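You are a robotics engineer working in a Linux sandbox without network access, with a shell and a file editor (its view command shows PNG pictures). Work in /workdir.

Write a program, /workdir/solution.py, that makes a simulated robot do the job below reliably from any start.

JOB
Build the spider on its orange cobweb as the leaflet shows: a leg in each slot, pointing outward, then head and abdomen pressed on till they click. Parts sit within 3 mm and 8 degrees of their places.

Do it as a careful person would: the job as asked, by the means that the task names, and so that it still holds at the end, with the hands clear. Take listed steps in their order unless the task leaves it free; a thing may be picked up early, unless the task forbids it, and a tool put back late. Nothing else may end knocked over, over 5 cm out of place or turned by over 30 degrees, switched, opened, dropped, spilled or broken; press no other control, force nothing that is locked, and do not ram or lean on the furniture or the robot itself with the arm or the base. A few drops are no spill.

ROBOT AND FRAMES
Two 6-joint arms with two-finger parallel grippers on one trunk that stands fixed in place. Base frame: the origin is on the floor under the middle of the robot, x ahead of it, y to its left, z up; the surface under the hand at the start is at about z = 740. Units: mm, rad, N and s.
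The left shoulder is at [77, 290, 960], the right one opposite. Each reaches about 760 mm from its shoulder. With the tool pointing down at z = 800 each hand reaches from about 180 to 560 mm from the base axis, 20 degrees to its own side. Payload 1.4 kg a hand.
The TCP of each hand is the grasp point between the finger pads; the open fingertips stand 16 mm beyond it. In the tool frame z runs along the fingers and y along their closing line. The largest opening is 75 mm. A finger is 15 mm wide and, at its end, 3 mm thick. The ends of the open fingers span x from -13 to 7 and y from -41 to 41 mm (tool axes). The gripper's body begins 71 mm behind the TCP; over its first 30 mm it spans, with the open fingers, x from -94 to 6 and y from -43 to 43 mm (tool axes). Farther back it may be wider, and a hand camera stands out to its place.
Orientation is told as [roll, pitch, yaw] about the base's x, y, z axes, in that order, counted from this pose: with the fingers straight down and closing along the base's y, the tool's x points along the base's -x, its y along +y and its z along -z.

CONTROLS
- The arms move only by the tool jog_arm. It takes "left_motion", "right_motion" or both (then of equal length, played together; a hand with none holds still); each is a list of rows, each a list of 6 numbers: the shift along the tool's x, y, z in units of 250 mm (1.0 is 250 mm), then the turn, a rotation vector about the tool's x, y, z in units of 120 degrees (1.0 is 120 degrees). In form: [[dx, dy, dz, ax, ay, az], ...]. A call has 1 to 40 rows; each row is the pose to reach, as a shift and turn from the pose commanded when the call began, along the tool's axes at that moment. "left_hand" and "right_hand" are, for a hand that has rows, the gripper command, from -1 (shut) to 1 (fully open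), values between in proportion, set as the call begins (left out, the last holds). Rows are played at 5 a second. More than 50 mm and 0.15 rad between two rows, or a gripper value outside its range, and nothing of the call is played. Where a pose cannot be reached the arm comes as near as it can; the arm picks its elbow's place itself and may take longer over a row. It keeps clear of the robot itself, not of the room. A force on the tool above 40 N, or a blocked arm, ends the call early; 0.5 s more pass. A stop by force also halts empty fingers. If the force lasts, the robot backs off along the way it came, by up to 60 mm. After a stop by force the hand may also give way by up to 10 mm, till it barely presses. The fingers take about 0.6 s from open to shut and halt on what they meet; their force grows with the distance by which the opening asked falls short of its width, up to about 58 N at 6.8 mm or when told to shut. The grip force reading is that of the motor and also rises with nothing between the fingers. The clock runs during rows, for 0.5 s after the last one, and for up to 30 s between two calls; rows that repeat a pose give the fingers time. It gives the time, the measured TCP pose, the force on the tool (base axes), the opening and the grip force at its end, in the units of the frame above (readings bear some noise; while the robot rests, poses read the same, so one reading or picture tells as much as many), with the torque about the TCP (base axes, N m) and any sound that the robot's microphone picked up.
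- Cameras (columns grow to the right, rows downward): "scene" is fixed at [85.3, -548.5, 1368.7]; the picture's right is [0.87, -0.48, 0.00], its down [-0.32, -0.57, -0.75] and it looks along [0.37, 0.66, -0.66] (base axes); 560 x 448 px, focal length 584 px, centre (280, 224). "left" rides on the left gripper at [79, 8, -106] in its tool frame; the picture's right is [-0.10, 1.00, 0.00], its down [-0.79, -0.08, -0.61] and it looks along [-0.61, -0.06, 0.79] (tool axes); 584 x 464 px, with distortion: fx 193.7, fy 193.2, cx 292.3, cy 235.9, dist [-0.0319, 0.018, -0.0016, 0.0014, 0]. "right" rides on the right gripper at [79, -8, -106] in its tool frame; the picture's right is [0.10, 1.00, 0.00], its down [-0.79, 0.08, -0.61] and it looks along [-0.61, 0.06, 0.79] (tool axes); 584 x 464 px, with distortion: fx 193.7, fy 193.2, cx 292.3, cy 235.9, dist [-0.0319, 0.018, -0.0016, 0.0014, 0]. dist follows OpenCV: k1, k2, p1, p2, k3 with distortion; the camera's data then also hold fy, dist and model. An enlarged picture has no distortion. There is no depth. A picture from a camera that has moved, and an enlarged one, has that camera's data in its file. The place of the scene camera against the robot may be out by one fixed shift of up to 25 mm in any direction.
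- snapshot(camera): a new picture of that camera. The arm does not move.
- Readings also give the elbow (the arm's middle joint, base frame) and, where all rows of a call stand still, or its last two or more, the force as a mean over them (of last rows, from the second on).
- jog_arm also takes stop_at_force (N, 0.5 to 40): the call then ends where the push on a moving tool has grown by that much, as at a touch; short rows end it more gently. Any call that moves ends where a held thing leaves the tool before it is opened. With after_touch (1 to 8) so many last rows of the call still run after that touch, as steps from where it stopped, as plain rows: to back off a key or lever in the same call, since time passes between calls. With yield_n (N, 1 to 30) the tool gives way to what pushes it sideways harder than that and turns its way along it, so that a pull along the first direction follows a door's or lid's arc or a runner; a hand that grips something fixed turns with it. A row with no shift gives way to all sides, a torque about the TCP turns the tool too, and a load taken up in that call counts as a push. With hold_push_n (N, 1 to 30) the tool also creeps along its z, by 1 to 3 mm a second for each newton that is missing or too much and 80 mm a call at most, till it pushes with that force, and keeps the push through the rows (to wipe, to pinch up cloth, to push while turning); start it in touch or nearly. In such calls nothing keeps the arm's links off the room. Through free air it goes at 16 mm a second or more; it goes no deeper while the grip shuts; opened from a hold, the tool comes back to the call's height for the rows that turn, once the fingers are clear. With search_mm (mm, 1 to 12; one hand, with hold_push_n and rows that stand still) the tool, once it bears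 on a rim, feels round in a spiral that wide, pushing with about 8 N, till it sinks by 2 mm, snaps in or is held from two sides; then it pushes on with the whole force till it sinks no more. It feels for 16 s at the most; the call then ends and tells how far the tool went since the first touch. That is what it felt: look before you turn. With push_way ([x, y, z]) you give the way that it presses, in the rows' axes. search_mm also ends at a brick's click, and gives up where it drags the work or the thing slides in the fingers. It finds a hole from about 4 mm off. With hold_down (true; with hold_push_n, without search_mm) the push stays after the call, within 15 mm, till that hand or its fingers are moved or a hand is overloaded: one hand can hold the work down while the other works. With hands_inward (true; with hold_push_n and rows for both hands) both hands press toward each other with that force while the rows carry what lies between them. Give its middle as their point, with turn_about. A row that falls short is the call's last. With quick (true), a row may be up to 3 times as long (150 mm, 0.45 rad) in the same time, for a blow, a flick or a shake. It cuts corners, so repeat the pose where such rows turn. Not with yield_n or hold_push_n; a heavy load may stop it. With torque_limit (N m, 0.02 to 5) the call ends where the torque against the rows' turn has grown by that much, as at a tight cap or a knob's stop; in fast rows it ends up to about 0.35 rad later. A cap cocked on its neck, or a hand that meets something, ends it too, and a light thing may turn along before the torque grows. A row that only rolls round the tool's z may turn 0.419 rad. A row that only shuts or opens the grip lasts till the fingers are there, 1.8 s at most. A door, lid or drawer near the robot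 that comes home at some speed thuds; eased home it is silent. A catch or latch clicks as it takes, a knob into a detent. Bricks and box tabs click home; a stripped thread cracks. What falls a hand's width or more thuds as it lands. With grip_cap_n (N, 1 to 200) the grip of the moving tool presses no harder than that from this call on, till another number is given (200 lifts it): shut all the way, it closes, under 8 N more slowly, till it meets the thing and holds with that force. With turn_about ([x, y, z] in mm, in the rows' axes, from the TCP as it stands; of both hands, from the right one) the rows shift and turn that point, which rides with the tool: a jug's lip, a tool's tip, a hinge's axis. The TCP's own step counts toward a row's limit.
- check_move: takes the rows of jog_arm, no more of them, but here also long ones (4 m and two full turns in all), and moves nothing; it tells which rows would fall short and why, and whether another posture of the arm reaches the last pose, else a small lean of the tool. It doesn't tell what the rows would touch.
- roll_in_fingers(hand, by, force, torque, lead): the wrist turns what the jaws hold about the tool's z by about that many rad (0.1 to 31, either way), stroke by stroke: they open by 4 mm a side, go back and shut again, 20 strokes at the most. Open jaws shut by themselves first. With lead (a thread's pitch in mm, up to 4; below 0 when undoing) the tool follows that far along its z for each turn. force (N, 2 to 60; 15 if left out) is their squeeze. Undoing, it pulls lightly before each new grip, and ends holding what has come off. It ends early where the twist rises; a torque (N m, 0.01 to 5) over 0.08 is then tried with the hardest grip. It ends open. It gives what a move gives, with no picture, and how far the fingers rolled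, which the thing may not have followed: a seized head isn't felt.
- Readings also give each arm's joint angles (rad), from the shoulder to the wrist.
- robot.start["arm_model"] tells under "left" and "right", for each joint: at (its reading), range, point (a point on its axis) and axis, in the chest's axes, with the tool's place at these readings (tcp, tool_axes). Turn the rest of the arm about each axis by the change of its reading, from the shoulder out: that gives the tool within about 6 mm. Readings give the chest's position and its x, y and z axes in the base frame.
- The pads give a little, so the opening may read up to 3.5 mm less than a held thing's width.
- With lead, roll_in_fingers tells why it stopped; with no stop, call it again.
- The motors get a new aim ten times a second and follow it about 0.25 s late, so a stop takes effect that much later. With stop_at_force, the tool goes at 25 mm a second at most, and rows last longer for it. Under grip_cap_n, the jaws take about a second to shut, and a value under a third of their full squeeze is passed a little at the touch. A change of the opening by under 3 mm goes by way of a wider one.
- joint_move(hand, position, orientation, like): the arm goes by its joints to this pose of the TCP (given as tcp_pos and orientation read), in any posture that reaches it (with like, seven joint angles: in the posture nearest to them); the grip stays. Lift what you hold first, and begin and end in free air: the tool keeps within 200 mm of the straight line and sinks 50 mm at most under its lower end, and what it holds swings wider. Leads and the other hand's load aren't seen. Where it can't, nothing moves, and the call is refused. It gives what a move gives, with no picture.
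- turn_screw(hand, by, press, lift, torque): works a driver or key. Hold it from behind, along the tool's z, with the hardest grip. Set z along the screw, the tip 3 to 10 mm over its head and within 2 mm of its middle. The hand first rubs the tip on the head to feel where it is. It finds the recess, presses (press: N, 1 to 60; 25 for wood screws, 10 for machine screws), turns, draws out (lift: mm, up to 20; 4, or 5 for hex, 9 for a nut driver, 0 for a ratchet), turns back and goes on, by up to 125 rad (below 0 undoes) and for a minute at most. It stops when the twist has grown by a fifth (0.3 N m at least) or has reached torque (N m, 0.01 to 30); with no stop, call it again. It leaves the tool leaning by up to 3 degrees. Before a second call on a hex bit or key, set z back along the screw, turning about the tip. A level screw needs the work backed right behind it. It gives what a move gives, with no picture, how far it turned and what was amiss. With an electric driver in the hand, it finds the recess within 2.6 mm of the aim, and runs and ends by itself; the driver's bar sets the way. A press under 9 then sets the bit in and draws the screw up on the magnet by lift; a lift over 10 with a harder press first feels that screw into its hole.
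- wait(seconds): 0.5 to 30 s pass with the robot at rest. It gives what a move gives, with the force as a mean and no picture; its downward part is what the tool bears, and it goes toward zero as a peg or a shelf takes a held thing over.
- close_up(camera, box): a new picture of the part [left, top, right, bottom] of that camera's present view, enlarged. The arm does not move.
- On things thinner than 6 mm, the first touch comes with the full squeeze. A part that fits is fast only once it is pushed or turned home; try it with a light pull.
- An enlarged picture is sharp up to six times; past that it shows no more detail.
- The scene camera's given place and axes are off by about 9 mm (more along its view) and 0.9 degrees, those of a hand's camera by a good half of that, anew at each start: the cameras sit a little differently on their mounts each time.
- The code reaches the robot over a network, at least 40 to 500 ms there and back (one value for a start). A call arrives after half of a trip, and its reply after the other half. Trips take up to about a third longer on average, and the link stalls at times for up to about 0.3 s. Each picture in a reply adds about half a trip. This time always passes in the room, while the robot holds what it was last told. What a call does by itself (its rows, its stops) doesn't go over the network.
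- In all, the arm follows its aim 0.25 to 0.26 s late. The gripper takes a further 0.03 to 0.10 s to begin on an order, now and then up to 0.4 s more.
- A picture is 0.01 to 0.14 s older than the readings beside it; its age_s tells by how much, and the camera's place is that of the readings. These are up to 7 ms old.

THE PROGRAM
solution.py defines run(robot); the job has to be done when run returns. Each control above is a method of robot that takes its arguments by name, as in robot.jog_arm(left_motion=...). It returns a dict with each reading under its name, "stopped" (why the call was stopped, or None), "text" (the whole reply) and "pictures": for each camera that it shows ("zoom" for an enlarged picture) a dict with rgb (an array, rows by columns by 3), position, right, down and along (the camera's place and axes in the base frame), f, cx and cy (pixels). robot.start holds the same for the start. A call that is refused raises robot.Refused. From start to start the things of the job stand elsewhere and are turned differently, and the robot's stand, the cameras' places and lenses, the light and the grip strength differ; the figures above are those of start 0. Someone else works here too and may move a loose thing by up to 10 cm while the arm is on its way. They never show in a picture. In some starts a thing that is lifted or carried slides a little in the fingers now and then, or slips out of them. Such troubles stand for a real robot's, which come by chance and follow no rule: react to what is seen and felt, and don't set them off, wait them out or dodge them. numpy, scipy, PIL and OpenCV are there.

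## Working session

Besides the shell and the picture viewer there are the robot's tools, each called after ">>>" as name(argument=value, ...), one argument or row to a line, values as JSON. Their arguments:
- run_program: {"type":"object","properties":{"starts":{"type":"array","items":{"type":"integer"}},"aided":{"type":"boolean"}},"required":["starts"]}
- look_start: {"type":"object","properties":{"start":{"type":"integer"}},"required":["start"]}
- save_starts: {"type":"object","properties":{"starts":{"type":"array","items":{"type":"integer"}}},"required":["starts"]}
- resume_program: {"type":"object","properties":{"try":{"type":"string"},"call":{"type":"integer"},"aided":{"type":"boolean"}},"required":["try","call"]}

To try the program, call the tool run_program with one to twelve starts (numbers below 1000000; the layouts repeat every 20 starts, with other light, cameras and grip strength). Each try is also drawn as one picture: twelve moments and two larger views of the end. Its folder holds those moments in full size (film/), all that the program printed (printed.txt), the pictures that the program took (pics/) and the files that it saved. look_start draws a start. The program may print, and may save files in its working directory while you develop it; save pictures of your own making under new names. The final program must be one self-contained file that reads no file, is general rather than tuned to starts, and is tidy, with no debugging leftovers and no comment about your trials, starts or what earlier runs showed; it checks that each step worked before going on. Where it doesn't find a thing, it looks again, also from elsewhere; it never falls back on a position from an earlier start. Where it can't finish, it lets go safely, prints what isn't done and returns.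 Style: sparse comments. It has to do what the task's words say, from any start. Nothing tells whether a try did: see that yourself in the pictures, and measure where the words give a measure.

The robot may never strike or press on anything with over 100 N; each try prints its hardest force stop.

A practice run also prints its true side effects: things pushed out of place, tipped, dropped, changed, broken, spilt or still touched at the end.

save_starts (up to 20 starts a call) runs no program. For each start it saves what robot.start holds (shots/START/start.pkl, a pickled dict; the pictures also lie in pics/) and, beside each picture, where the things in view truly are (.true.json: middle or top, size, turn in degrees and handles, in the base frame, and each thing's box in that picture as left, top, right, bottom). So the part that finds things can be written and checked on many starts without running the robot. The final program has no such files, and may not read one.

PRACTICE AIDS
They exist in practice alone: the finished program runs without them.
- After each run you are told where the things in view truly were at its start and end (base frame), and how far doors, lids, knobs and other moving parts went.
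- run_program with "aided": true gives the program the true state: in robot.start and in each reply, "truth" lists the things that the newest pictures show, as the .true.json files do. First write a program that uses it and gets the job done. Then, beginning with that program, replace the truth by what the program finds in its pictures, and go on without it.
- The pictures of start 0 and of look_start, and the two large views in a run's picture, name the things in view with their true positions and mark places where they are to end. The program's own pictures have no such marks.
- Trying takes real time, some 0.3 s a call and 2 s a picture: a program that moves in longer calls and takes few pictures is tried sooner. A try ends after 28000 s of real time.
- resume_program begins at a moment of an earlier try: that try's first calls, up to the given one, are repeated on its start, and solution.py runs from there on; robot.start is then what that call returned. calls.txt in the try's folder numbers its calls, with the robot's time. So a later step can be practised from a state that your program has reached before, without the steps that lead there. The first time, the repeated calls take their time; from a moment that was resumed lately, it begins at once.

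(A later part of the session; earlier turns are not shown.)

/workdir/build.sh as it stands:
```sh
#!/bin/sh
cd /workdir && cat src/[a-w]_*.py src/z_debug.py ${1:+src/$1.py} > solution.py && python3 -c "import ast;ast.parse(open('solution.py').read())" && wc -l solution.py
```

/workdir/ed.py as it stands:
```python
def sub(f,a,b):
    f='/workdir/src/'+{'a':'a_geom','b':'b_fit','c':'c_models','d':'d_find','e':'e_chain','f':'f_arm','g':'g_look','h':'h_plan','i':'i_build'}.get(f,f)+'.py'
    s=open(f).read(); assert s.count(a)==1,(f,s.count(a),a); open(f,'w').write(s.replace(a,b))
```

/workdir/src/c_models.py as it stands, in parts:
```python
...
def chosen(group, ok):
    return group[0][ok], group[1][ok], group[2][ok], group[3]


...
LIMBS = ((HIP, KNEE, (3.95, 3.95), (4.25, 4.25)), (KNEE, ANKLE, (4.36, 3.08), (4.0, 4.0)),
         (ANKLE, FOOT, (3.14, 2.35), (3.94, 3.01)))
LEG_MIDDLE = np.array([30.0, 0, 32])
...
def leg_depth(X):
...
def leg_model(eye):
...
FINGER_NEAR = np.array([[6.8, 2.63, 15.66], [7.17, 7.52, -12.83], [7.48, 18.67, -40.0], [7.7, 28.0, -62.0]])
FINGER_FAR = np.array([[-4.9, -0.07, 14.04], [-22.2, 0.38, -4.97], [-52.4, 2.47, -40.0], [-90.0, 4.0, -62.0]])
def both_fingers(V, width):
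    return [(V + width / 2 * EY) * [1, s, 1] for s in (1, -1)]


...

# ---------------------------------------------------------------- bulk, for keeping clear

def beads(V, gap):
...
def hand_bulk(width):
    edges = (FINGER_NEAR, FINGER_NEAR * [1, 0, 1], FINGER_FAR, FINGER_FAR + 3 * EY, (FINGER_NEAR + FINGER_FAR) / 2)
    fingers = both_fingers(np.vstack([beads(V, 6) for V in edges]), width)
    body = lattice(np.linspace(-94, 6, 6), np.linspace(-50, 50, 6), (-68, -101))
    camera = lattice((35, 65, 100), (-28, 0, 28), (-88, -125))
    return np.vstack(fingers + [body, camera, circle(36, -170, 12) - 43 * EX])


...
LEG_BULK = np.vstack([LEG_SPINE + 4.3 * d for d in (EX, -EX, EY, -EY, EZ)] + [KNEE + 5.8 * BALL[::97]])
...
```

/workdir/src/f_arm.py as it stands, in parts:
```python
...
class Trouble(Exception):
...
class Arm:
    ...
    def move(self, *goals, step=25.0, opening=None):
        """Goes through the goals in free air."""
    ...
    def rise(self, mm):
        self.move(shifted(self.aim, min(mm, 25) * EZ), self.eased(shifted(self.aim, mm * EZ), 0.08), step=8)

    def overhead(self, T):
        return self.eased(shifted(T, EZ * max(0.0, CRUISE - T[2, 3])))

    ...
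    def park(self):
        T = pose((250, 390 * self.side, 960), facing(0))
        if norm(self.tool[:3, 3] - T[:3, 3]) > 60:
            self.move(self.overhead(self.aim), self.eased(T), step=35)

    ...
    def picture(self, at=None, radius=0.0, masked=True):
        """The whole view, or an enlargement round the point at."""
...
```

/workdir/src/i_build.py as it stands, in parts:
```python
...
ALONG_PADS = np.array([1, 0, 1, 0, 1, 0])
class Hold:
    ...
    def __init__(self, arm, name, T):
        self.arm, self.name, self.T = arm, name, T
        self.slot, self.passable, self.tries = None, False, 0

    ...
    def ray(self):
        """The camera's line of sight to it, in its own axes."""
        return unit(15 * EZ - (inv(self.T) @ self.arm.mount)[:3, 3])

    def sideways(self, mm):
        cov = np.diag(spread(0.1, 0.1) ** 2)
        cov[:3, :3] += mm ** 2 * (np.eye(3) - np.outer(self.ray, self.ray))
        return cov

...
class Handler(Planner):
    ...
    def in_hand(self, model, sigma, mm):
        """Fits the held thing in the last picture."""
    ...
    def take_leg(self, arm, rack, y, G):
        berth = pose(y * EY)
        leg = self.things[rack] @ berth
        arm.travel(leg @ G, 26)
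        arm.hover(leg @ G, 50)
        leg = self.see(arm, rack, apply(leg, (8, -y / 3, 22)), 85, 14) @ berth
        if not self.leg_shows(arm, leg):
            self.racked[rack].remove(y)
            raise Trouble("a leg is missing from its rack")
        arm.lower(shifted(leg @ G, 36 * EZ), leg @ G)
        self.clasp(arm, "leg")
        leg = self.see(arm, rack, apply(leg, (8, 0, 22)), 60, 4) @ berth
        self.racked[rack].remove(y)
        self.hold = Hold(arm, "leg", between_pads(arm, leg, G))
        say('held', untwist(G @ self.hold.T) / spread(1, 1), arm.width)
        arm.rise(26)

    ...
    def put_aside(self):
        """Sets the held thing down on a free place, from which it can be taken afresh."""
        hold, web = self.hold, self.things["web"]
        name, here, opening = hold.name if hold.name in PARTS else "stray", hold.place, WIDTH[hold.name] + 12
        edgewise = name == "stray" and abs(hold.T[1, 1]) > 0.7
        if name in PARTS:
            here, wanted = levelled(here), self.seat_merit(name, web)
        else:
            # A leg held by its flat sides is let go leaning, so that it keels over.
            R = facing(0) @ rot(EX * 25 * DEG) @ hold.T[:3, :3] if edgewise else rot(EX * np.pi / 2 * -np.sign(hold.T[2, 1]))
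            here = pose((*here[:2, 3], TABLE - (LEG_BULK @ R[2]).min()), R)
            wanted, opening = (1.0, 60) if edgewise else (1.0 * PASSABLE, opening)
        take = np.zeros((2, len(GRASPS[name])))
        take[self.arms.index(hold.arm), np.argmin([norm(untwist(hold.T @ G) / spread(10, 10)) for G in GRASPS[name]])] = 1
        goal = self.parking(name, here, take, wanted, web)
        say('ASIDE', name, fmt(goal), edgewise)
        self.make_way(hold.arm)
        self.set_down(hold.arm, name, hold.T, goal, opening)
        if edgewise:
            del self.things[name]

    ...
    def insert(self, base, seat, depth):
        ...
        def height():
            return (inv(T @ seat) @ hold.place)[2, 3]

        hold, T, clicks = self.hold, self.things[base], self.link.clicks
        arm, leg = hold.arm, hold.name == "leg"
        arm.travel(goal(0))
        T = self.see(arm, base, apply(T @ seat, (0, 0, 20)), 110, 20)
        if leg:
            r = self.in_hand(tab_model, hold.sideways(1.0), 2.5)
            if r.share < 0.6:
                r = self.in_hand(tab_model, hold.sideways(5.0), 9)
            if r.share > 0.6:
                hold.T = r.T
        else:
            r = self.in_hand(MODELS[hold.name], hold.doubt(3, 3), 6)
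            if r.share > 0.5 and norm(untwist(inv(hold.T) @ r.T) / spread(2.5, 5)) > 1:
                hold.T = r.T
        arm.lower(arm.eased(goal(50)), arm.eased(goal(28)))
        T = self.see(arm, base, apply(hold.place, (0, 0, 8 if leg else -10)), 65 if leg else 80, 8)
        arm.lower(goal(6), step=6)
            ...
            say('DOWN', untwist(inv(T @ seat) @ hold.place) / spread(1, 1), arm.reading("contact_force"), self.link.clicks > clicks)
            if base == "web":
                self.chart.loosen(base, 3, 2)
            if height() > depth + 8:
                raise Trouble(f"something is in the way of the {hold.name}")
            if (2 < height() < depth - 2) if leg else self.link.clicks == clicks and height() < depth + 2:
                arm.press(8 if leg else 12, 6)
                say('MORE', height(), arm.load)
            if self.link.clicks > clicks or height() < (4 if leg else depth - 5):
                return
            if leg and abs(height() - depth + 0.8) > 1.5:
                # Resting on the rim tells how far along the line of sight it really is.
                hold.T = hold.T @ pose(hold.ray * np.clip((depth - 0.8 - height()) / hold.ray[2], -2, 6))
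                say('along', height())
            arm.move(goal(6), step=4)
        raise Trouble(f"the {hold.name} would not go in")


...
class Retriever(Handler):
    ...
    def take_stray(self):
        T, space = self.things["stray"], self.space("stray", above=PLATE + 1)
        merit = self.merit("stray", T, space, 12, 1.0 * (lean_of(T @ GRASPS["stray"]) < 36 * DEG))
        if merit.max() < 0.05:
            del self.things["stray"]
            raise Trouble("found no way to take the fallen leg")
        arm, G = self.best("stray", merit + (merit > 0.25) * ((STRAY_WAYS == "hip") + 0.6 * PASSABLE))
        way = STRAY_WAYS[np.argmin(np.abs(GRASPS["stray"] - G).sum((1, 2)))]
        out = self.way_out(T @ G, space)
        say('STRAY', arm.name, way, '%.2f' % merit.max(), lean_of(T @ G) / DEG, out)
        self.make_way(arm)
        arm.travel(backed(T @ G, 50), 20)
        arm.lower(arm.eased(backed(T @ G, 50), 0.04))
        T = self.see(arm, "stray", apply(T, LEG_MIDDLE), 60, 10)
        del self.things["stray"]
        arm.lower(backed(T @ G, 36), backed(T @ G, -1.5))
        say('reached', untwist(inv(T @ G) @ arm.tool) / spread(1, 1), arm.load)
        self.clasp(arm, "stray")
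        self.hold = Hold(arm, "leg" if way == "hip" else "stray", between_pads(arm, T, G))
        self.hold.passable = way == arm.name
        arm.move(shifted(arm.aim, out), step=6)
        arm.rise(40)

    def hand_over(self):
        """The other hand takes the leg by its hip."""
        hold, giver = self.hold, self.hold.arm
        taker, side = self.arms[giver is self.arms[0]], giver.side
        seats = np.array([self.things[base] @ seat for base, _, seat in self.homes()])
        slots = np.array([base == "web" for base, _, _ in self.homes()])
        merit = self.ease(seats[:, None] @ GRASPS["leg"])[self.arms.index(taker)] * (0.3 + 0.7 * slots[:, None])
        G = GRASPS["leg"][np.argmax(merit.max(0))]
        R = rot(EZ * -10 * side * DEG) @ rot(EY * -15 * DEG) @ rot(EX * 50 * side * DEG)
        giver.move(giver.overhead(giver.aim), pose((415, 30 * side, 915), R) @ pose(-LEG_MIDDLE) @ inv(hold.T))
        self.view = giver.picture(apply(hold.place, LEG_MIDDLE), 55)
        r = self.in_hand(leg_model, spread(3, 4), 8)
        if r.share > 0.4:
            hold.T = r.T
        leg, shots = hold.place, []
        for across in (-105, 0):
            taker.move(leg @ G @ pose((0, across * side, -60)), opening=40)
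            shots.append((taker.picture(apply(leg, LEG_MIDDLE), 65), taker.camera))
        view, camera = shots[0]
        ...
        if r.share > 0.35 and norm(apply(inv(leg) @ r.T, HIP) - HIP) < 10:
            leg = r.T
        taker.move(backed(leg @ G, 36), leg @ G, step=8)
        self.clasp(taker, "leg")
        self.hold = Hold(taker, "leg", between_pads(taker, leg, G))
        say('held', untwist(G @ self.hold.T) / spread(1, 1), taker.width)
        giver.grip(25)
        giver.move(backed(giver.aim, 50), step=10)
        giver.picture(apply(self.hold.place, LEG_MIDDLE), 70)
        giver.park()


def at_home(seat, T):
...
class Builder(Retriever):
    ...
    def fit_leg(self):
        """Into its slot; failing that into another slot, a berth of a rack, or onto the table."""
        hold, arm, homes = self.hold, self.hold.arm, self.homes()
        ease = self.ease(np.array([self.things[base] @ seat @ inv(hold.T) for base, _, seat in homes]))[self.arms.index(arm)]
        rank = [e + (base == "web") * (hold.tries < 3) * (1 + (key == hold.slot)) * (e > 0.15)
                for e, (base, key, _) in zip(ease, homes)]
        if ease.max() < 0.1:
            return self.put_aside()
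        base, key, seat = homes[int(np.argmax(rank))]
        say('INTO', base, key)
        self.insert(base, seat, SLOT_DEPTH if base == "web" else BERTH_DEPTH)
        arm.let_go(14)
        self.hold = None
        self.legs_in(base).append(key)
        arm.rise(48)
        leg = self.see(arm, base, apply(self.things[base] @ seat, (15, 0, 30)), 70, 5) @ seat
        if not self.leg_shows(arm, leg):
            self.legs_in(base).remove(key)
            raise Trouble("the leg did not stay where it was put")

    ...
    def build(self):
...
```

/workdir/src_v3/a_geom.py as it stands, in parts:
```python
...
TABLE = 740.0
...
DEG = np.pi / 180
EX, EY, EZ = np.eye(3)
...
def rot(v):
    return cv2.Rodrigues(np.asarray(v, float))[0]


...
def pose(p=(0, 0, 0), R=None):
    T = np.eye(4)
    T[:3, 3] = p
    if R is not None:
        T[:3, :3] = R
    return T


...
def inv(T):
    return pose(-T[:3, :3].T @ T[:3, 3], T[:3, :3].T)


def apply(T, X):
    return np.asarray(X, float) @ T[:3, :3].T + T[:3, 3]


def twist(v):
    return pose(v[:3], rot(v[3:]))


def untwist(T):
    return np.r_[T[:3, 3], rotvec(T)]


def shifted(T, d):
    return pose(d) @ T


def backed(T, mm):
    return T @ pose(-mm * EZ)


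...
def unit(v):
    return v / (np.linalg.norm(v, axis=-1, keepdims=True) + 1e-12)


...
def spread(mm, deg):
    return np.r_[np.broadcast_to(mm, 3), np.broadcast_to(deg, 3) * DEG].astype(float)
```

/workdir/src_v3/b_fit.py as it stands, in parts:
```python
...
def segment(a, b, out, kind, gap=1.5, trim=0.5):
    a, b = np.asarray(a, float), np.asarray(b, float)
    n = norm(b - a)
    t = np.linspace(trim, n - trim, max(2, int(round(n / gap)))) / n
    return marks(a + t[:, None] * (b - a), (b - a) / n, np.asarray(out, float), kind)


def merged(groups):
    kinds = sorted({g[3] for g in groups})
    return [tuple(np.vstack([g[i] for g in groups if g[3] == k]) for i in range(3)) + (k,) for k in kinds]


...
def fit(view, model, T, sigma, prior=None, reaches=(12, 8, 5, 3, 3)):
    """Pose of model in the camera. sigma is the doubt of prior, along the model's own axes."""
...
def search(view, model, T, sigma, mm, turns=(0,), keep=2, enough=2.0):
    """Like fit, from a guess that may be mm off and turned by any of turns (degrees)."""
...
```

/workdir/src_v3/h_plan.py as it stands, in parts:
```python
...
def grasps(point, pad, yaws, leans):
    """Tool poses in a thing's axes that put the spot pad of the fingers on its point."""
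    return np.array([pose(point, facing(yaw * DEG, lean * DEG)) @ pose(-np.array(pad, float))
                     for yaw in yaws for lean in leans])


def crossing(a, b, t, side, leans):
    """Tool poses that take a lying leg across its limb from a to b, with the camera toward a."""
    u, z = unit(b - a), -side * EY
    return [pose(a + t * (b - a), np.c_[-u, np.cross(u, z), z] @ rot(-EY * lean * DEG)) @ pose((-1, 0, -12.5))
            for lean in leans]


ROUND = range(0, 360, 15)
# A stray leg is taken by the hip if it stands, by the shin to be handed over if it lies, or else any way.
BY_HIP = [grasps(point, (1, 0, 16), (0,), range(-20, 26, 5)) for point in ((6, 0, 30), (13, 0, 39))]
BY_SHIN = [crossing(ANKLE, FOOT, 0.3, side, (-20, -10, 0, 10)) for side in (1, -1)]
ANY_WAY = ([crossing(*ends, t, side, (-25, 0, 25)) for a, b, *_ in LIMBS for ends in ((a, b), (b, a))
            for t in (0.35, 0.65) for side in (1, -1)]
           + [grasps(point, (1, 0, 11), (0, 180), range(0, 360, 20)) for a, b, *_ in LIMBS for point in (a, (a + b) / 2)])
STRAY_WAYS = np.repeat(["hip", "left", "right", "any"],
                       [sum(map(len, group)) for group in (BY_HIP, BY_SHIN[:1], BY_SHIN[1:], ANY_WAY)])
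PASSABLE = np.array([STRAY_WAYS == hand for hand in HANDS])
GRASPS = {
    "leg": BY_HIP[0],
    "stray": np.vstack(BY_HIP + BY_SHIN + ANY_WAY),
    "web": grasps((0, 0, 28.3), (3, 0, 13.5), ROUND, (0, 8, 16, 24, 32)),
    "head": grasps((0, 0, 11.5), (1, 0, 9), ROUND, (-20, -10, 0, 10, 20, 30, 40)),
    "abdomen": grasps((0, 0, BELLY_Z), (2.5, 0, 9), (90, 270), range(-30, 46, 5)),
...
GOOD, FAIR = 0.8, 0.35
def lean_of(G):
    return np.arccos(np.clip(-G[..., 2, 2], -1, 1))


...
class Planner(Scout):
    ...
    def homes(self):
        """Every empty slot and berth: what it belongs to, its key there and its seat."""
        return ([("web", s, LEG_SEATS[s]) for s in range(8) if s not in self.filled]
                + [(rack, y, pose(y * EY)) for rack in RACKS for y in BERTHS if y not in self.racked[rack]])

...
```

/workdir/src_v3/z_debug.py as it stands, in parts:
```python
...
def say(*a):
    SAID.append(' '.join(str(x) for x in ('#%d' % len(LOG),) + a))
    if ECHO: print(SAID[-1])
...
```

```bash
cd /workdir; python3 - <<'E'
from ed import sub
sub('h','''    u, z = unit(b - a), -side * EY
    return [pose(a + t * (b - a), np.c_[-u, np.cross(u, z), z] @ rot(-EY * lean * DEG)) @ pose((-1, 0, -12.5))
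            for lean in leans]
''','''    u, z = unit(b - a), -side * EY
    tips = [pose(a + t * (b - a), np.c_[-u, np.cross(u, z), z] @ rot(-EY * lean * DEG)) @ pose((-1, 0, -12.5))
            for lean in leans]
    return [shifted(W, z * (3.3 - (apply(W, hand_bulk(8)) @ z).max())) for W in tips]


def unhindered(poses):
    """Those grasps of a leg whose open fingers come down clear of its other limbs."""
    return [W for W in poses if min(leg_depth(apply(backed(W, mm), hand_bulk(19))).min() for mm in (0, 3, 6, 12)) > 3]
''')
sub('h','''ANY_WAY = ([crossing(*ends, t, side, (-25, 0, 25)) for a, b, *_ in LIMBS for ends in ((a, b), (b, a))
            for t in (0.35, 0.65) for side in (1, -1)]
           + [grasps(point, (1, 0, 11), (0, 180), range(0, 360, 20)) for a, b, *_ in LIMBS for point in (a, (a + b) / 2)])
STRAY_WAYS = np.repeat(["hip", "left", "right", "any"],
                       [sum(map(len, group)) for group in (BY_HIP, BY_SHIN[:1], BY_SHIN[1:], ANY_WAY)])
''','''ACROSS = [crossing(*ends, t, side, (-25, -12, 0, 12, 25, 38)) for a, b, *_ in LIMBS for ends in ((a, b), (b, a))
          for t in (0.3, 0.5, 0.7) for side in (1, -1)]
ASTRIDE = [grasps(point, (1, 0, 11), (0, 180), range(0, 360, 20)) for a, b, *_ in LIMBS for point in (a, (a + b) / 2)]
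ANY_WAY = [unhindered(np.vstack(ACROSS + ASTRIDE))]
STRAY_WAYS = np.repeat(["hip", "left", "right", "any"],
                       [sum(map(len, group)) for group in (BY_HIP, BY_SHIN[:1], BY_SHIN[1:], ANY_WAY)])
''')
sub('c','''# ---------------------------------------------------------------- bulk, for keeping clear
''','''def finger_side(width, side):
    """The finger on that side of the hand, seen from outside."""
    near, far = (both_fingers(V, width)[side < 0] for V in (FINGER_NEAR, FINGER_FAR))
    groups = merged([segment(near[i], near[i + 1], EX, "black", 1.5, 2) for i in (0, 1)]
                    + [segment(far[1] + 0.3 * (far[2] - far[1]), far[2], -EX, "black", 1.0)])
    return lambda eye: groups


def leg_ends(eye):
    """What shows of a held leg from the side."""
    g = leg_model(eye)[0]
    return [chosen(g, (g[0][:, 0] > 33) | (g[0][:, 2] < 21))]


# ---------------------------------------------------------------- bulk, for keeping clear
''')
sub('i',"self.slot, self.passable, self.tries = None, False, 0","self.slot, self.passable, self.sure, self.tries = None, False, False, 0")
sub('i',"""        say('held', untwist(G @ self.hold.T) / spread(1, 1), arm.width)
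        arm.rise(26)""","""        self.hold.sure = True
        say('held', untwist(G @ self.hold.T) / spread(1, 1), arm.width)
        arm.rise(26)""")
sub('i',"""            if r.share < 0.6:
                r = self.in_hand(tab_model, hold.sideways(5.0), 9)
""","")
sub('i',"""            if leg and abs(height() - depth + 0.8) > 1.5:
                # Resting on the rim tells how far along the line of sight it really is.
                hold.T = hold.T @ pose(hold.ray * np.clip((depth - 0.8 - height()) / hold.ray[2], -2, 6))
                say('along', height())
""","""            if leg and abs(height() - depth + 0.8) > 3:
                raise Trouble("the leg has slid in the fingers")
""")
sub('i',"height() < (4 if leg else depth - 5)","height() < depth - (6 if leg else 5)")
sub('i',"""        R = rot(EZ * -10 * side * DEG) @ rot(EY * -15 * DEG) @ rot(EX * 50 * side * DEG)
        giver.move(giver.overhead(giver.aim), pose((415, 30 * side, 915), R) @ pose(-LEG_MIDDLE) @ inv(hold.T))
""","""        giver.move(giver.overhead(giver.aim), between_hands(side) @ inv(hold.T))
""")
sub('i',"""        giver.picture(apply(self.hold.place, LEG_MIDDLE), 70)
        giver.park()

""","""        self.look_over()

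    def look_over(self):
        \"\"\"The other hand's camera sees from the side how the leg sits between the fingers.\"\"\"
        hold, arm = self.hold, self.hold.arm
        other = self.arms[arm is self.arms[0]]
        leg = between_hands(other.side)
        arm.move(arm.overhead(arm.aim), leg @ inv(hold.T))
        other.move(backed(leg @ BY_SHIN[other.side < 0][2], 55), opening=75)
        view, tool = other.picture(apply(hold.place, (28, 0, 42)), 75), inv(other.camera) @ arm.tool
        side = np.sign(inv(tool)[1, 3])
        finger = search(view, finger_side(arm.width, side), tool, spread(4, 1.5), 16, keep=3)
        guesses = [finger.T @ pose(R=rot(EY * turn * DEG)) @ hold.T for turn in (0, -10, 10)]
        r = max((search(view, leg_ends, T, spread((10, 2, 10), (1, 8, 1)), 24, keep=3) for T in guesses), key=lambda r: r.hits)
        in_plane = spread((4, 0.01, 4), (0.01, 3, 0.01))
        finger = fit(view, finger_side(arm.width, side), r.T @ twist(untwist(inv(r.T) @ finger.T @ hold.T) * ALONG_PADS) @ inv(hold.T), in_plane)
        say('SIDE', '%.2f %.2f' % (finger.share, r.share), untwist(inv(hold.T) @ inv(finger.T) @ r.T) / spread(1, 1))
        self.side_view = view, tool, hold.T, arm.width
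        if finger.share > 0.4 and r.share > 0.35 and not hold.sure:
            hold.T = inv(finger.T) @ r.T
        hold.sure = True
        other.park()


def between_hands(side):
    \"\"\"Where a leg is held up, with its flat side to the arm on that side.\"\"\"
    R = rot(EZ * -10 * side * DEG) @ rot(EY * -15 * DEG) @ rot(EX * 50 * side * DEG)
    return pose((415, 30 * side, 915), R) @ pose(-LEG_MIDDLE)

""")
sub('i',"""        hold, arm, homes = self.hold, self.hold.arm, self.homes()
""","""        hold, arm, homes = self.hold, self.hold.arm, self.homes()
        if not hold.sure:
            self.look_over()
        hold.sure = False
""")
sub('i',"(1 + (key == hold.slot)) * (e > 0.15)","((e > FAIR) + 2 * (key == hold.slot and e > 0.15))")
sub('i',"(lean_of(T @ GRASPS[\"stray\"]) < 36 * DEG)","(lean_of(T @ GRASPS[\"stray\"]) < 42 * DEG)")
sub('i',"here = pose((*here[:2, 3], TABLE - (LEG_BULK @ R[2]).min()), R)","here = pose((330, here[1, 3], TABLE - (LEG_BULK @ R[2]).min()), R)")
E
cat > src/x9.py <<'E'
@guarded
def run(robot):
    j = Builder(robot)
    got, f = [], Builder.fit_leg
    def g(self):
        self.look_over(); v, *rest = self.side_view
        got.append((v.__dict__ | {'rgb': v.rgb.astype(np.float16)}, *rest)); _pk.dump(got, open('sides.pkl', 'wb'))
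        f(self)
    Builder.fit_leg = g
    Builder.inspect = lambda self: 1 / 0
    j.build()
E
./build.sh x9; python3 - <<'E'
import time;from dev import *
t=time.time();exec(lib());print(time.time()-t,len(ANY_WAY[0]),len(np.vstack(ACROSS)),len(unhindered(np.vstack(ACROSS))),len(np.vstack(ASTRIDE)),[len(unhindered(b)) for b in BY_SHIN+BY_HIP])
for g in ACROSS[::2]: print(''.join('x' if unhindered([W]) else '.' for W in g),end=' ')
E
cat v8.txt
```

```text
2099 solution.py
5.476556777954102 360 216 144 216 [4, 4, 10, 10]
.xxxxx ..xxxx ...... ...... .xxxxx ..xxxx ...... xxxxxx xxxxxx .xxxxx ...xxx ...... xxxxxx xxxxxx xxxxxx xxxxxx .xxxxx .xxxxx 
```

```bash
cd /workdir; python3 - <<'E'
from ed import sub
sub('h',"    return [shifted(W, z * (3.3 - (apply(W, hand_bulk(8)) @ z).max())) for W in tips]","    return [shifted(W, z * (3.3 - (apply(W, FINGER_ENDS) @ z).max())) for W in tips]")
sub('h',"    return [W for W in poses if min(leg_depth(apply(backed(W, mm), hand_bulk(19))).min() for mm in (0, 3, 6, 12)) > 3]","    return [W for W in poses if leg_depth(apply(W, FINGER_ENDS)).min() > 3]")
sub('h',"def crossing(a, b, t, side, leans):","def crossing(a, b, t, side, leans):")
sub('h',"ROUND = range(0, 360, 15)\n","ROUND = range(0, 360, 15)\nFINGER_ENDS = np.vstack([hand_bulk(19) - mm * EZ for mm in (0, 3, 6)])\nFINGER_ENDS = FINGER_ENDS[FINGER_ENDS[:, 2] > -30]\n")
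E
./build.sh x9; python3 - <<'E'
import time;from dev import *
t=time.time();exec(lib());print(time.time()-t,len(ANY_WAY[0]),len(np.vstack(ACROSS)),len(unhindered(np.vstack(ACROSS))),len(np.vstack(ASTRIDE)),[len(unhindered(b)) for b in BY_SHIN+BY_HIP])
E
```

```text
2101 solution.py
1.766693353652954 360 216 144 216 [4, 4, 10, 10]
```

>>> run_program(
  starts=[10,11],
)

```text
start 10: the program ran to its end; ended at 134 s after 47 calls; force stops 0; side effects: sp leg4 is still touched; picture: runs/024_start10/film.png
truly, at the start (base frame, mm): cobweb stand middle [527.0, -19.0, 760.0], turned 13.0 degrees; spider leg middle [438.0, 154.0, 772.0], turned 90.0 degrees; spider leg middle [480.0, 154.0, 772.0], turned 90.0 degrees; spider leg middle [522.0, 154.0, 772.0], turned 90.0 degrees; spider leg middle [564.0, 154.0, 772.0], turned 90.0 degrees; spider leg middle [438.0, -190.0, 772.0], turned -90.0 degrees; spider leg middle [480.0, -190.0, 772.0], turned -90.0 degrees; spider leg middle [522.0, -190.0, 772.0], turned -90.0 degrees; spider leg middle [564.0, -190.0, 772.0], turned -90.0 degrees; spider head middle [350.0, -29.0, 753.0], turned -42.0 degrees; spider abdomen middle [348.0, -205.0, 761.0], turned 21.0 degrees; pelvis middle [366.0, -458.0, 753.0], turned -80.0 degrees; grinning skull middle [452.0, -428.0, 773.0], turned -105.0 degrees; ribcage middle [371.0, -358.0, 765.0], turned -98.0 degrees; graveyard plinth middle [501.0, -593.0, 771.0], turned -90.0 degrees; backbone middle [451.0, -338.0, 758.0], turned -70.0 degrees
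truly, at the end (base frame, mm): cobweb stand middle [483.0, 3.0, 760.0], turned 73.0 degrees; spider leg middle [438.0, 154.0, 772.0], turned 90.0 degrees; spider leg middle [480.0, 154.0, 772.0], turned 90.0 degrees; spider leg middle [522.0, 154.0, 772.0], turned 90.0 degrees; spider leg middle [564.0, 154.0, 772.0], turned 90.0 degrees; spider leg middle [424.0, 21.0, 912.0], turned -12.0 degrees; spider leg middle [480.0, -190.0, 772.0], turned -90.0 degrees; spider leg middle [522.0, -190.0, 772.0], turned -90.0 degrees; spider leg middle [564.0, -190.0, 772.0], turned -90.0 degrees; spider head middle [350.0, -29.0, 753.0], turned -42.0 degrees; spider abdomen middle [348.0, -205.0, 761.0], turned 21.0 degrees; backbone middle [451.0, -338.0, 758.0], turned -70.0 degrees; leaflet middle [824.0, 4.0, 873.0], turned -88.0 degrees; ribcage middle [371.0, -358.0, 765.0], turned -98.0 degrees; leg bone middle [564.0, -331.0, 767.0], turned 180.0 degrees; leg bone middle [564.0, -369.0, 767.0], turned 180.0 degrees
#47 EXC TypeError('list indices must be integers or slices, not numpy.bool')
calls 47 pics 21 cpu 18

start 11: the program ran to its end; ended at 115 s after 48 calls; force stops 0; side effects: sp leg5 is still touched; picture: runs/024_start11/film.png
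truly, at the start (base frame, mm): cobweb stand middle [490.0, 49.0, 760.0], turned -92.0 degrees; spider leg middle [438.0, 204.0, 772.0], turned 90.0 degrees; spider leg middle [480.0, 204.0, 772.0], turned 90.0 degrees; spider leg middle [522.0, 204.0, 772.0], turned 90.0 degrees; spider leg middle [564.0, 204.0, 772.0], turned 90.0 degrees; spider leg middle [438.0, -140.0, 772.0], turned -90.0 degrees; spider leg middle [480.0, -140.0, 772.0], turned -90.0 degrees; spider leg middle [522.0, -140.0, 772.0], turned -90.0 degrees; spider leg middle [564.0, -140.0, 772.0], turned -90.0 degrees; spider head middle [332.0, 225.0, 753.0], turned 127.0 degrees; spider abdomen middle [313.0, -113.0, 761.0], turned -118.0 degrees; ribcage middle [371.0, -308.0, 765.0], turned -98.0 degrees; backbone middle [451.0, -288.0, 758.0], turned -70.0 degrees; grinning skull middle [452.0, -378.0, 773.0], turned -105.0 degrees; leg bone middle [564.0, -281.0, 767.0], turned 180.0 degrees; pelvis middle [366.0, -408.0, 753.0], turned -80.0 degrees
truly, at the end (base frame, mm): cobweb stand middle [463.0, 22.0, 760.0], turned -78.0 degrees; spider leg middle [438.0, 204.0, 772.0], turned 90.0 degrees; spider leg middle [480.0, 204.0, 772.0], turned 90.0 degrees; spider leg middle [522.0, 204.0, 772.0], turned 90.0 degrees; spider leg middle [564.0, 204.0, 772.0], turned 90.0 degrees; spider leg middle [438.0, -140.0, 772.0], turned -90.0 degrees; spider leg middle [421.0, 28.0, 910.0], turned -10.0 degrees; spider leg middle [522.0, -140.0, 772.0], turned -90.0 degrees; spider leg middle [564.0, -140.0, 772.0], turned -90.0 degrees; spider head middle [332.0, 225.0, 753.0], turned 127.0 degrees; spider abdomen middle [313.0, -113.0, 761.0], turned -118.0 degrees; backbone middle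 [451.0, -288.0, 758.0], turned -70.0 degrees; ribcage middle [371.0, -308.0, 765.0], turned -98.0 degrees; leg bone middle [564.0, -281.0, 767.0], turned 180.0 degrees; leaflet middle [802.0, -21.0, 873.0], turned -90.0 degrees; leg bone middle [564.0, -319.0, 767.0], turned 180.0 degrees
#48 EXC TypeError('list indices must be integers or slices, not numpy.bool')
calls 48 pics 22 cpu 15
```

```bash
cd /workdir; python3 - <<'E'
from ed import sub
sub('c',"both_fingers(V, width)[side < 0]","both_fingers(V, width)[int(side < 0)]")
E
./build.sh x9; cat v8.txt
```

```text
2101 solution.py
96
```

>>> run_program(
  starts=[10,11,12],
)

```text
start 10: the program ran to its end; ended at 701 s after 269 calls; force stops 1, the hardest at 40 N; side effects: none; picture: runs/025_start10/film.png
truly, at the start (base frame, mm): cobweb stand middle [527.0, -19.0, 760.0], turned 13.0 degrees; spider leg middle [438.0, 154.0, 772.0], turned 90.0 degrees; spider leg middle [480.0, 154.0, 772.0], turned 90.0 degrees; spider leg middle [522.0, 154.0, 772.0], turned 90.0 degrees; spider leg middle [564.0, 154.0, 772.0], turned 90.0 degrees; spider leg middle [438.0, -190.0, 772.0], turned -90.0 degrees; spider leg middle [480.0, -190.0, 772.0], turned -90.0 degrees; spider leg middle [522.0, -190.0, 772.0], turned -90.0 degrees; spider leg middle [564.0, -190.0, 772.0], turned -90.0 degrees; spider head middle [350.0, -29.0, 753.0], turned -42.0 degrees; spider abdomen middle [348.0, -205.0, 761.0], turned 21.0 degrees; pelvis middle [366.0, -458.0, 753.0], turned -80.0 degrees; grinning skull middle [452.0, -428.0, 773.0], turned -105.0 degrees; ribcage middle [371.0, -358.0, 765.0], turned -98.0 degrees; graveyard plinth middle [501.0, -593.0, 771.0], turned -90.0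 degrees; backbone middle [451.0, -338.0, 758.0], turned -70.0 degrees
truly, at the end (base frame, mm): cobweb stand middle [472.0, -7.0, 760.0], turned 72.0 degrees; spider leg middle [443.0, -54.0, 776.0], turned -121.0 degrees; spider leg middle [504.0, 38.0, 776.0], turned 55.0 degrees; spider leg middle [526.0, 5.0, 782.0], turned 23.0 degrees; spider leg middle [423.0, -32.0, 776.0], turned -153.0 degrees; spider leg middle [501.0, -53.0, 776.0], turned -58.0 degrees; spider leg middle [475.0, 48.0, 776.0], turned 87.0 degrees; spider leg middle [446.0, 42.0, 776.0], turned 118.0 degrees; spider leg middle [472.0, -62.0, 776.0], turned -90.0 degrees; spider head middle [350.0, -29.0, 753.0], turned -42.0 degrees; spider abdomen middle [348.0, -205.0, 761.0], turned 21.0 degrees; leaflet middle [824.0, 4.0, 873.0], turned -88.0 degrees; backbone middle [451.0, -338.0, 758.0], turned -70.0 degrees; leg bone middle [564.0, -331.0, 767.0], turned 180.0 degrees; ribcage middle [371.0, -358.0, 765.0], turned -98.0 degrees; leg bone middle [564.0, -369.0, 767.0], turned 180.0 degrees
Setback: the left arm fell short: stopped in row 4 (left hand): the force on the tool passed its limit at 40 N (the readings are from after the stop); the commanded pose is now the measured one
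Setback: the web is not where it was
#269 EXC ZeroDivisionError('division by zero')
calls 269 pics 81 cpu 41

start 11: the program ran to its end; ended at 530 s after 238 calls; force stops 0; side effects: none; picture: runs/025_start11/film.png
truly, at the start (base frame, mm): cobweb stand middle [490.0, 49.0, 760.0], turned -92.0 degrees; spider leg middle [438.0, 204.0, 772.0], turned 90.0 degrees; spider leg middle [480.0, 204.0, 772.0], turned 90.0 degrees; spider leg middle [522.0, 204.0, 772.0], turned 90.0 degrees; spider leg middle [564.0, 204.0, 772.0], turned 90.0 degrees; spider leg middle [438.0, -140.0, 772.0], turned -90.0 degrees; spider leg middle [480.0, -140.0, 772.0], turned -90.0 degrees; spider leg middle [522.0, -140.0, 772.0], turned -90.0 degrees; spider leg middle [564.0, -140.0, 772.0], turned -90.0 degrees; spider head middle [332.0, 225.0, 753.0], turned 127.0 degrees; spider abdomen middle [313.0, -113.0, 761.0], turned -118.0 degrees; ribcage middle [371.0, -308.0, 765.0], turned -98.0 degrees; backbone middle [451.0, -288.0, 758.0], turned -70.0 degrees; grinning skull middle [452.0, -378.0, 773.0], turned -105.0 degrees; leg bone middle [564.0, -281.0, 767.0], turned 180.0 degrees; pelvis middle [366.0, -408.0, 753.0], turned -80.0 degrees
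truly, at the end (base frame, mm): cobweb stand middle [460.0, 22.0, 760.0], turned -77.0 degrees; spider leg middle [456.0, -33.0, 776.0], turned -95.0 degrees; spider leg middle [427.0, -22.0, 776.0], turned -127.0 degrees; spider leg middle [491.0, 68.0, 776.0], turned 56.0 degrees; spider leg middle [462.0, 77.0, 776.0], turned 88.0 degrees; spider leg middle [507.0, -6.0, 776.0], turned -31.0 degrees; spider leg middle [412.0, 48.0, 776.0], turned 152.0 degrees; spider leg middle [433.0, 70.0, 776.0], turned 120.0 degrees; spider leg middle [485.0, -27.0, 776.0], turned -63.0 degrees; spider head middle [332.0, 225.0, 753.0], turned 127.0 degrees; spider abdomen middle [313.0, -113.0, 761.0], turned -118.0 degrees; pelvis middle [366.0, -408.0, 753.0], turned -80.0 degrees; ribcage middle [371.0, -308.0, 765.0], turned -98.0 degrees; grinning skull middle [452.0, -378.0, 773.0], turned -105.0 degrees; backbone middle [451.0, -288.0, 758.0], turned -70.0 degrees; leg bone middle [564.0, -281.0, 767.0], turned 180.0 degrees
#238 EXC ZeroDivisionError('division by zero')
calls 238 pics 75 cpu 33

start 12: the program ran to its end; ended at 577 s after 215 calls; force stops 0; side effects: none; picture: runs/025_start12/film.png
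truly, at the start (base frame, mm): cobweb stand middle [370.0, 23.0, 760.0], turned -91.0 degrees; spider leg middle [288.0, 204.0, 772.0], turned 90.0 degrees; spider leg middle [330.0, 204.0, 772.0], turned 90.0 degrees; spider leg middle [372.0, 204.0, 772.0], turned 90.0 degrees; spider leg middle [414.0, 204.0, 772.0], turned 90.0 degrees; spider leg middle [288.0, -140.0, 772.0], turned -90.0 degrees; spider leg middle [330.0, -140.0, 772.0], turned -90.0 degrees; spider leg middle [372.0, -140.0, 772.0], turned -90.0 degrees; spider leg middle [414.0, -140.0, 772.0], turned -90.0 degrees; spider head middle [481.0, 189.0, 753.0], turned -124.0 degrees; spider abdomen middle [498.0, -206.0, 761.0], turned -17.0 degrees; backbone middle [301.0, -288.0, 758.0], turned -70.0 degrees; leg bone middle [414.0, -281.0, 767.0], turned 180.0 degrees; ribcage middle [221.0, -308.0, 765.0], turned -98.0 degrees; leg bone middle [414.0, -319.0, 767.0], turned 180.0 degrees; grinning skull middle [302.0, -378.0, 773.0], turned -105.0 degrees
truly, at the end (base frame, mm): cobweb stand middle [370.0, 23.0, 760.0], turned -91.0 degrees; spider leg middle [409.0, -16.0, 776.0], turned -45.0 degrees; spider leg middle [382.0, -31.0, 776.0], turned -77.0 degrees; spider leg middle [352.0, -29.0, 776.0], turned -109.0 degrees; spider leg middle [327.0, -12.0, 776.0], turned -141.0 degrees; spider leg middle [385.0, 76.0, 776.0], turned 75.0 degrees; spider leg middle [411.0, 60.0, 776.0], turned 42.0 degrees; spider leg middle [329.0, 59.0, 776.0], turned 138.0 degrees; spider leg middle [354.0, 76.0, 776.0], turned 107.0 degrees; spider head middle [481.0, 189.0, 753.0], turned -124.0 degrees; spider abdomen middle [498.0, -206.0, 761.0], turned -17.0 degrees; grinning skull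 middle [302.0, -378.0, 773.0], turned -105.0 degrees; ribcage middle [221.0, -308.0, 765.0], turned -98.0 degrees; pelvis middle [216.0, -408.0, 753.0], turned -80.0 degrees; backbone middle [301.0, -288.0, 758.0], turned -70.0 degrees; leg bone middle [414.0, -319.0, 767.0], turned 180.0 degrees
#215 EXC ZeroDivisionError('division by zero')
calls 215 pics 71 cpu 32
```

```bash
cd /workdir && ls && wc -l src/*.py && ls runs | tail -20 && grep SIDE runs/025_*/said.txt | head -60
```

```text
build.sh
dev.py
dump.py
ed.py
ev.sh
g1.py
g2.py
g3.py
g4.py
g5.py
g6.py
g7.py
g8.py
g9.py
h1.py
h2.py
h3.py
k2.py
k3.py
k4.py
k5.py
k6.py
k7.py
keep_x5.py
kin0.py
kin1.py
mont.py
o1.py
o2.py
p1.py
p2.py
p3.py
pics
probe1.pkl
q1.py
q2.py
q3.py
q4.py
q5.py
r1.py
r2.py
r3.py
replay.py
runs
s1.py
s2.py
s3.py
s4.py
shots
solution.py
src
src_v1
src_v2
src_v3
start0
t1.py
tab.py
tabs.pkl
tours.pkl
u1.py
u2.py
u3.py
u4.py
u_carve.py
v1.py
v2.py
v3.py
v4.py
v5.py
v6.py
v6.txt
v7.py
v8.py
v8.txt
    98 src/a_geom.py
   231 src/b_fit.py
   281 src/c_models.py
   213 src/d_find.py
    14 src/e1.py
    28 src/e2.py
    20 src/e3.py
    23 src/e4.py
    50 src/e_chain.py
   265 src/f_arm.py
   100 src/g_look.py
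   243 src/h_plan.py
   578 src/i_build.py
    77 src/old_legs.py
     6 src/x1.py
    15 src/x2.py
    21 src/x3.py
     5 src/x4.py
    10 src/x5.py
    23 src/x6.py
    60 src/x7.py
    29 src/x8.py
    11 src/x9.py
    41 src/xlib.py
    31 src/z_debug.py
  2473 total
020_start5
020_start7
020_start9
021_start0
021_start3
022_start1
022_start2
022_start4
022_start5
023_start4
023_start5
023_start6
023_start7
023_start8
023_start9
024_start10
024_start11
025_start10
025_start11
025_start12
runs/025_start10/said.txt:#46 SIDE 0.72 0.86 [ 0.7   0.    1.57  0.   -1.16 -0.  ]
runs/025_start10/said.txt:#69 SIDE 0.62 0.78 [ 2.08  0.    3.88  0.   -1.84 -0.  ]
runs/025_start10/said.txt:#93 SIDE 0.64 0.95 [ 1.42 -0.    2.55 -0.   -1.31  0.  ]
runs/025_start10/said.txt:#117 SIDE 0.72 0.97 [ 1.37 -0.   -1.89 -0.   -0.79  0.  ]
runs/025_start10/said.txt:#144 SIDE 0.75 0.84 [ 1.93 -0.   -3.05 -0.   -0.98  0.  ]
runs/025_start10/said.txt:#161 SIDE 0.72 0.86 [ 1.06 -0.   -2.97 -0.   -0.59  0.  ]
runs/025_start10/said.txt:#191 SIDE 0.74 0.82 [ 1.84 -0.   -2.45 -0.   -0.61  0.  ]
runs/025_start10/said.txt:#229 SIDE 0.82 0.76 [ 0.74  0.    0.32  0.   -0.6  -0.  ]
runs/025_start10/said.txt:#253 SIDE 0.75 0.81 [ 0.79  0.    0.68  0.   -0.47 -0.  ]
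runs/025_start11/said.txt:#46 SIDE 0.75 0.89 [ 0.43  0.    2.41  0.   -1.1  -0.  ]
runs/025_start11/said.txt:#70 SIDE 0.81 0.91 [ 0.49  0.    1.26  0.   -1.37 -0.  ]
runs/025_start11/said.txt:#95 SIDE 0.67 0.82 [ 0.57 -0.   -0.18 -0.   -0.47  0.  ]
runs/025_start11/said.txt:#118 SIDE 0.67 0.87 [ 1.   -0.   -1.55 -0.   -0.28  0.  ]
runs/025_start11/said.txt:#141 SIDE 0.62 0.85 [ 1.52 -0.   -2.63 -0.   -0.66  0.  ]
runs/025_start11/said.txt:#164 SIDE 0.71 0.88 [ 1.86 -0.   -3.47 -0.   -0.26  0.  ]
runs/025_start11/said.txt:#188 SIDE 0.68 0.91 [-0.1   0.    3.12  0.   -0.67 -0.  ]
runs/025_start11/said.txt:#212 SIDE 0.66 0.91 [ 2.91 -0.   -1.09 -0.   -2.13 -0.  ]
runs/025_start12/said.txt:#35 SIDE 0.60 0.85 [ 2.07  0.    3.61  0.   -1.   -0.  ]
runs/025_start12/said.txt:#60 SIDE 0.64 0.94 [ 1.31  0.    2.81  0.   -1.24 -0.  ]
runs/025_start12/said.txt:#84 SIDE 0.48 0.92 [ 1.59 -0.   -3.06 -0.   -0.74  0.  ]
runs/025_start12/said.txt:#107 SIDE 0.57 0.88 [ 0.63 -0.    0.44 -0.   -0.16  0.  ]
runs/025_start12/said.txt:#130 SIDE 0.57 0.92 [ 0.84 -0.   -2.   -0.   -0.61  0.  ]
runs/025_start12/said.txt:#155 SIDE 0.53 0.90 [ 1.54 -0.   -2.27 -0.   -1.09  0.  ]
runs/025_start12/said.txt:#178 SIDE 0.58 0.89 [ 0.54 -0.   -1.28 -0.   -0.65  0.  ]
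runs/025_start12/said.txt:#202 SIDE 0.53 0.91 [ 0.72 -0.   -1.36 -0.   -0.67  0.  ]
```

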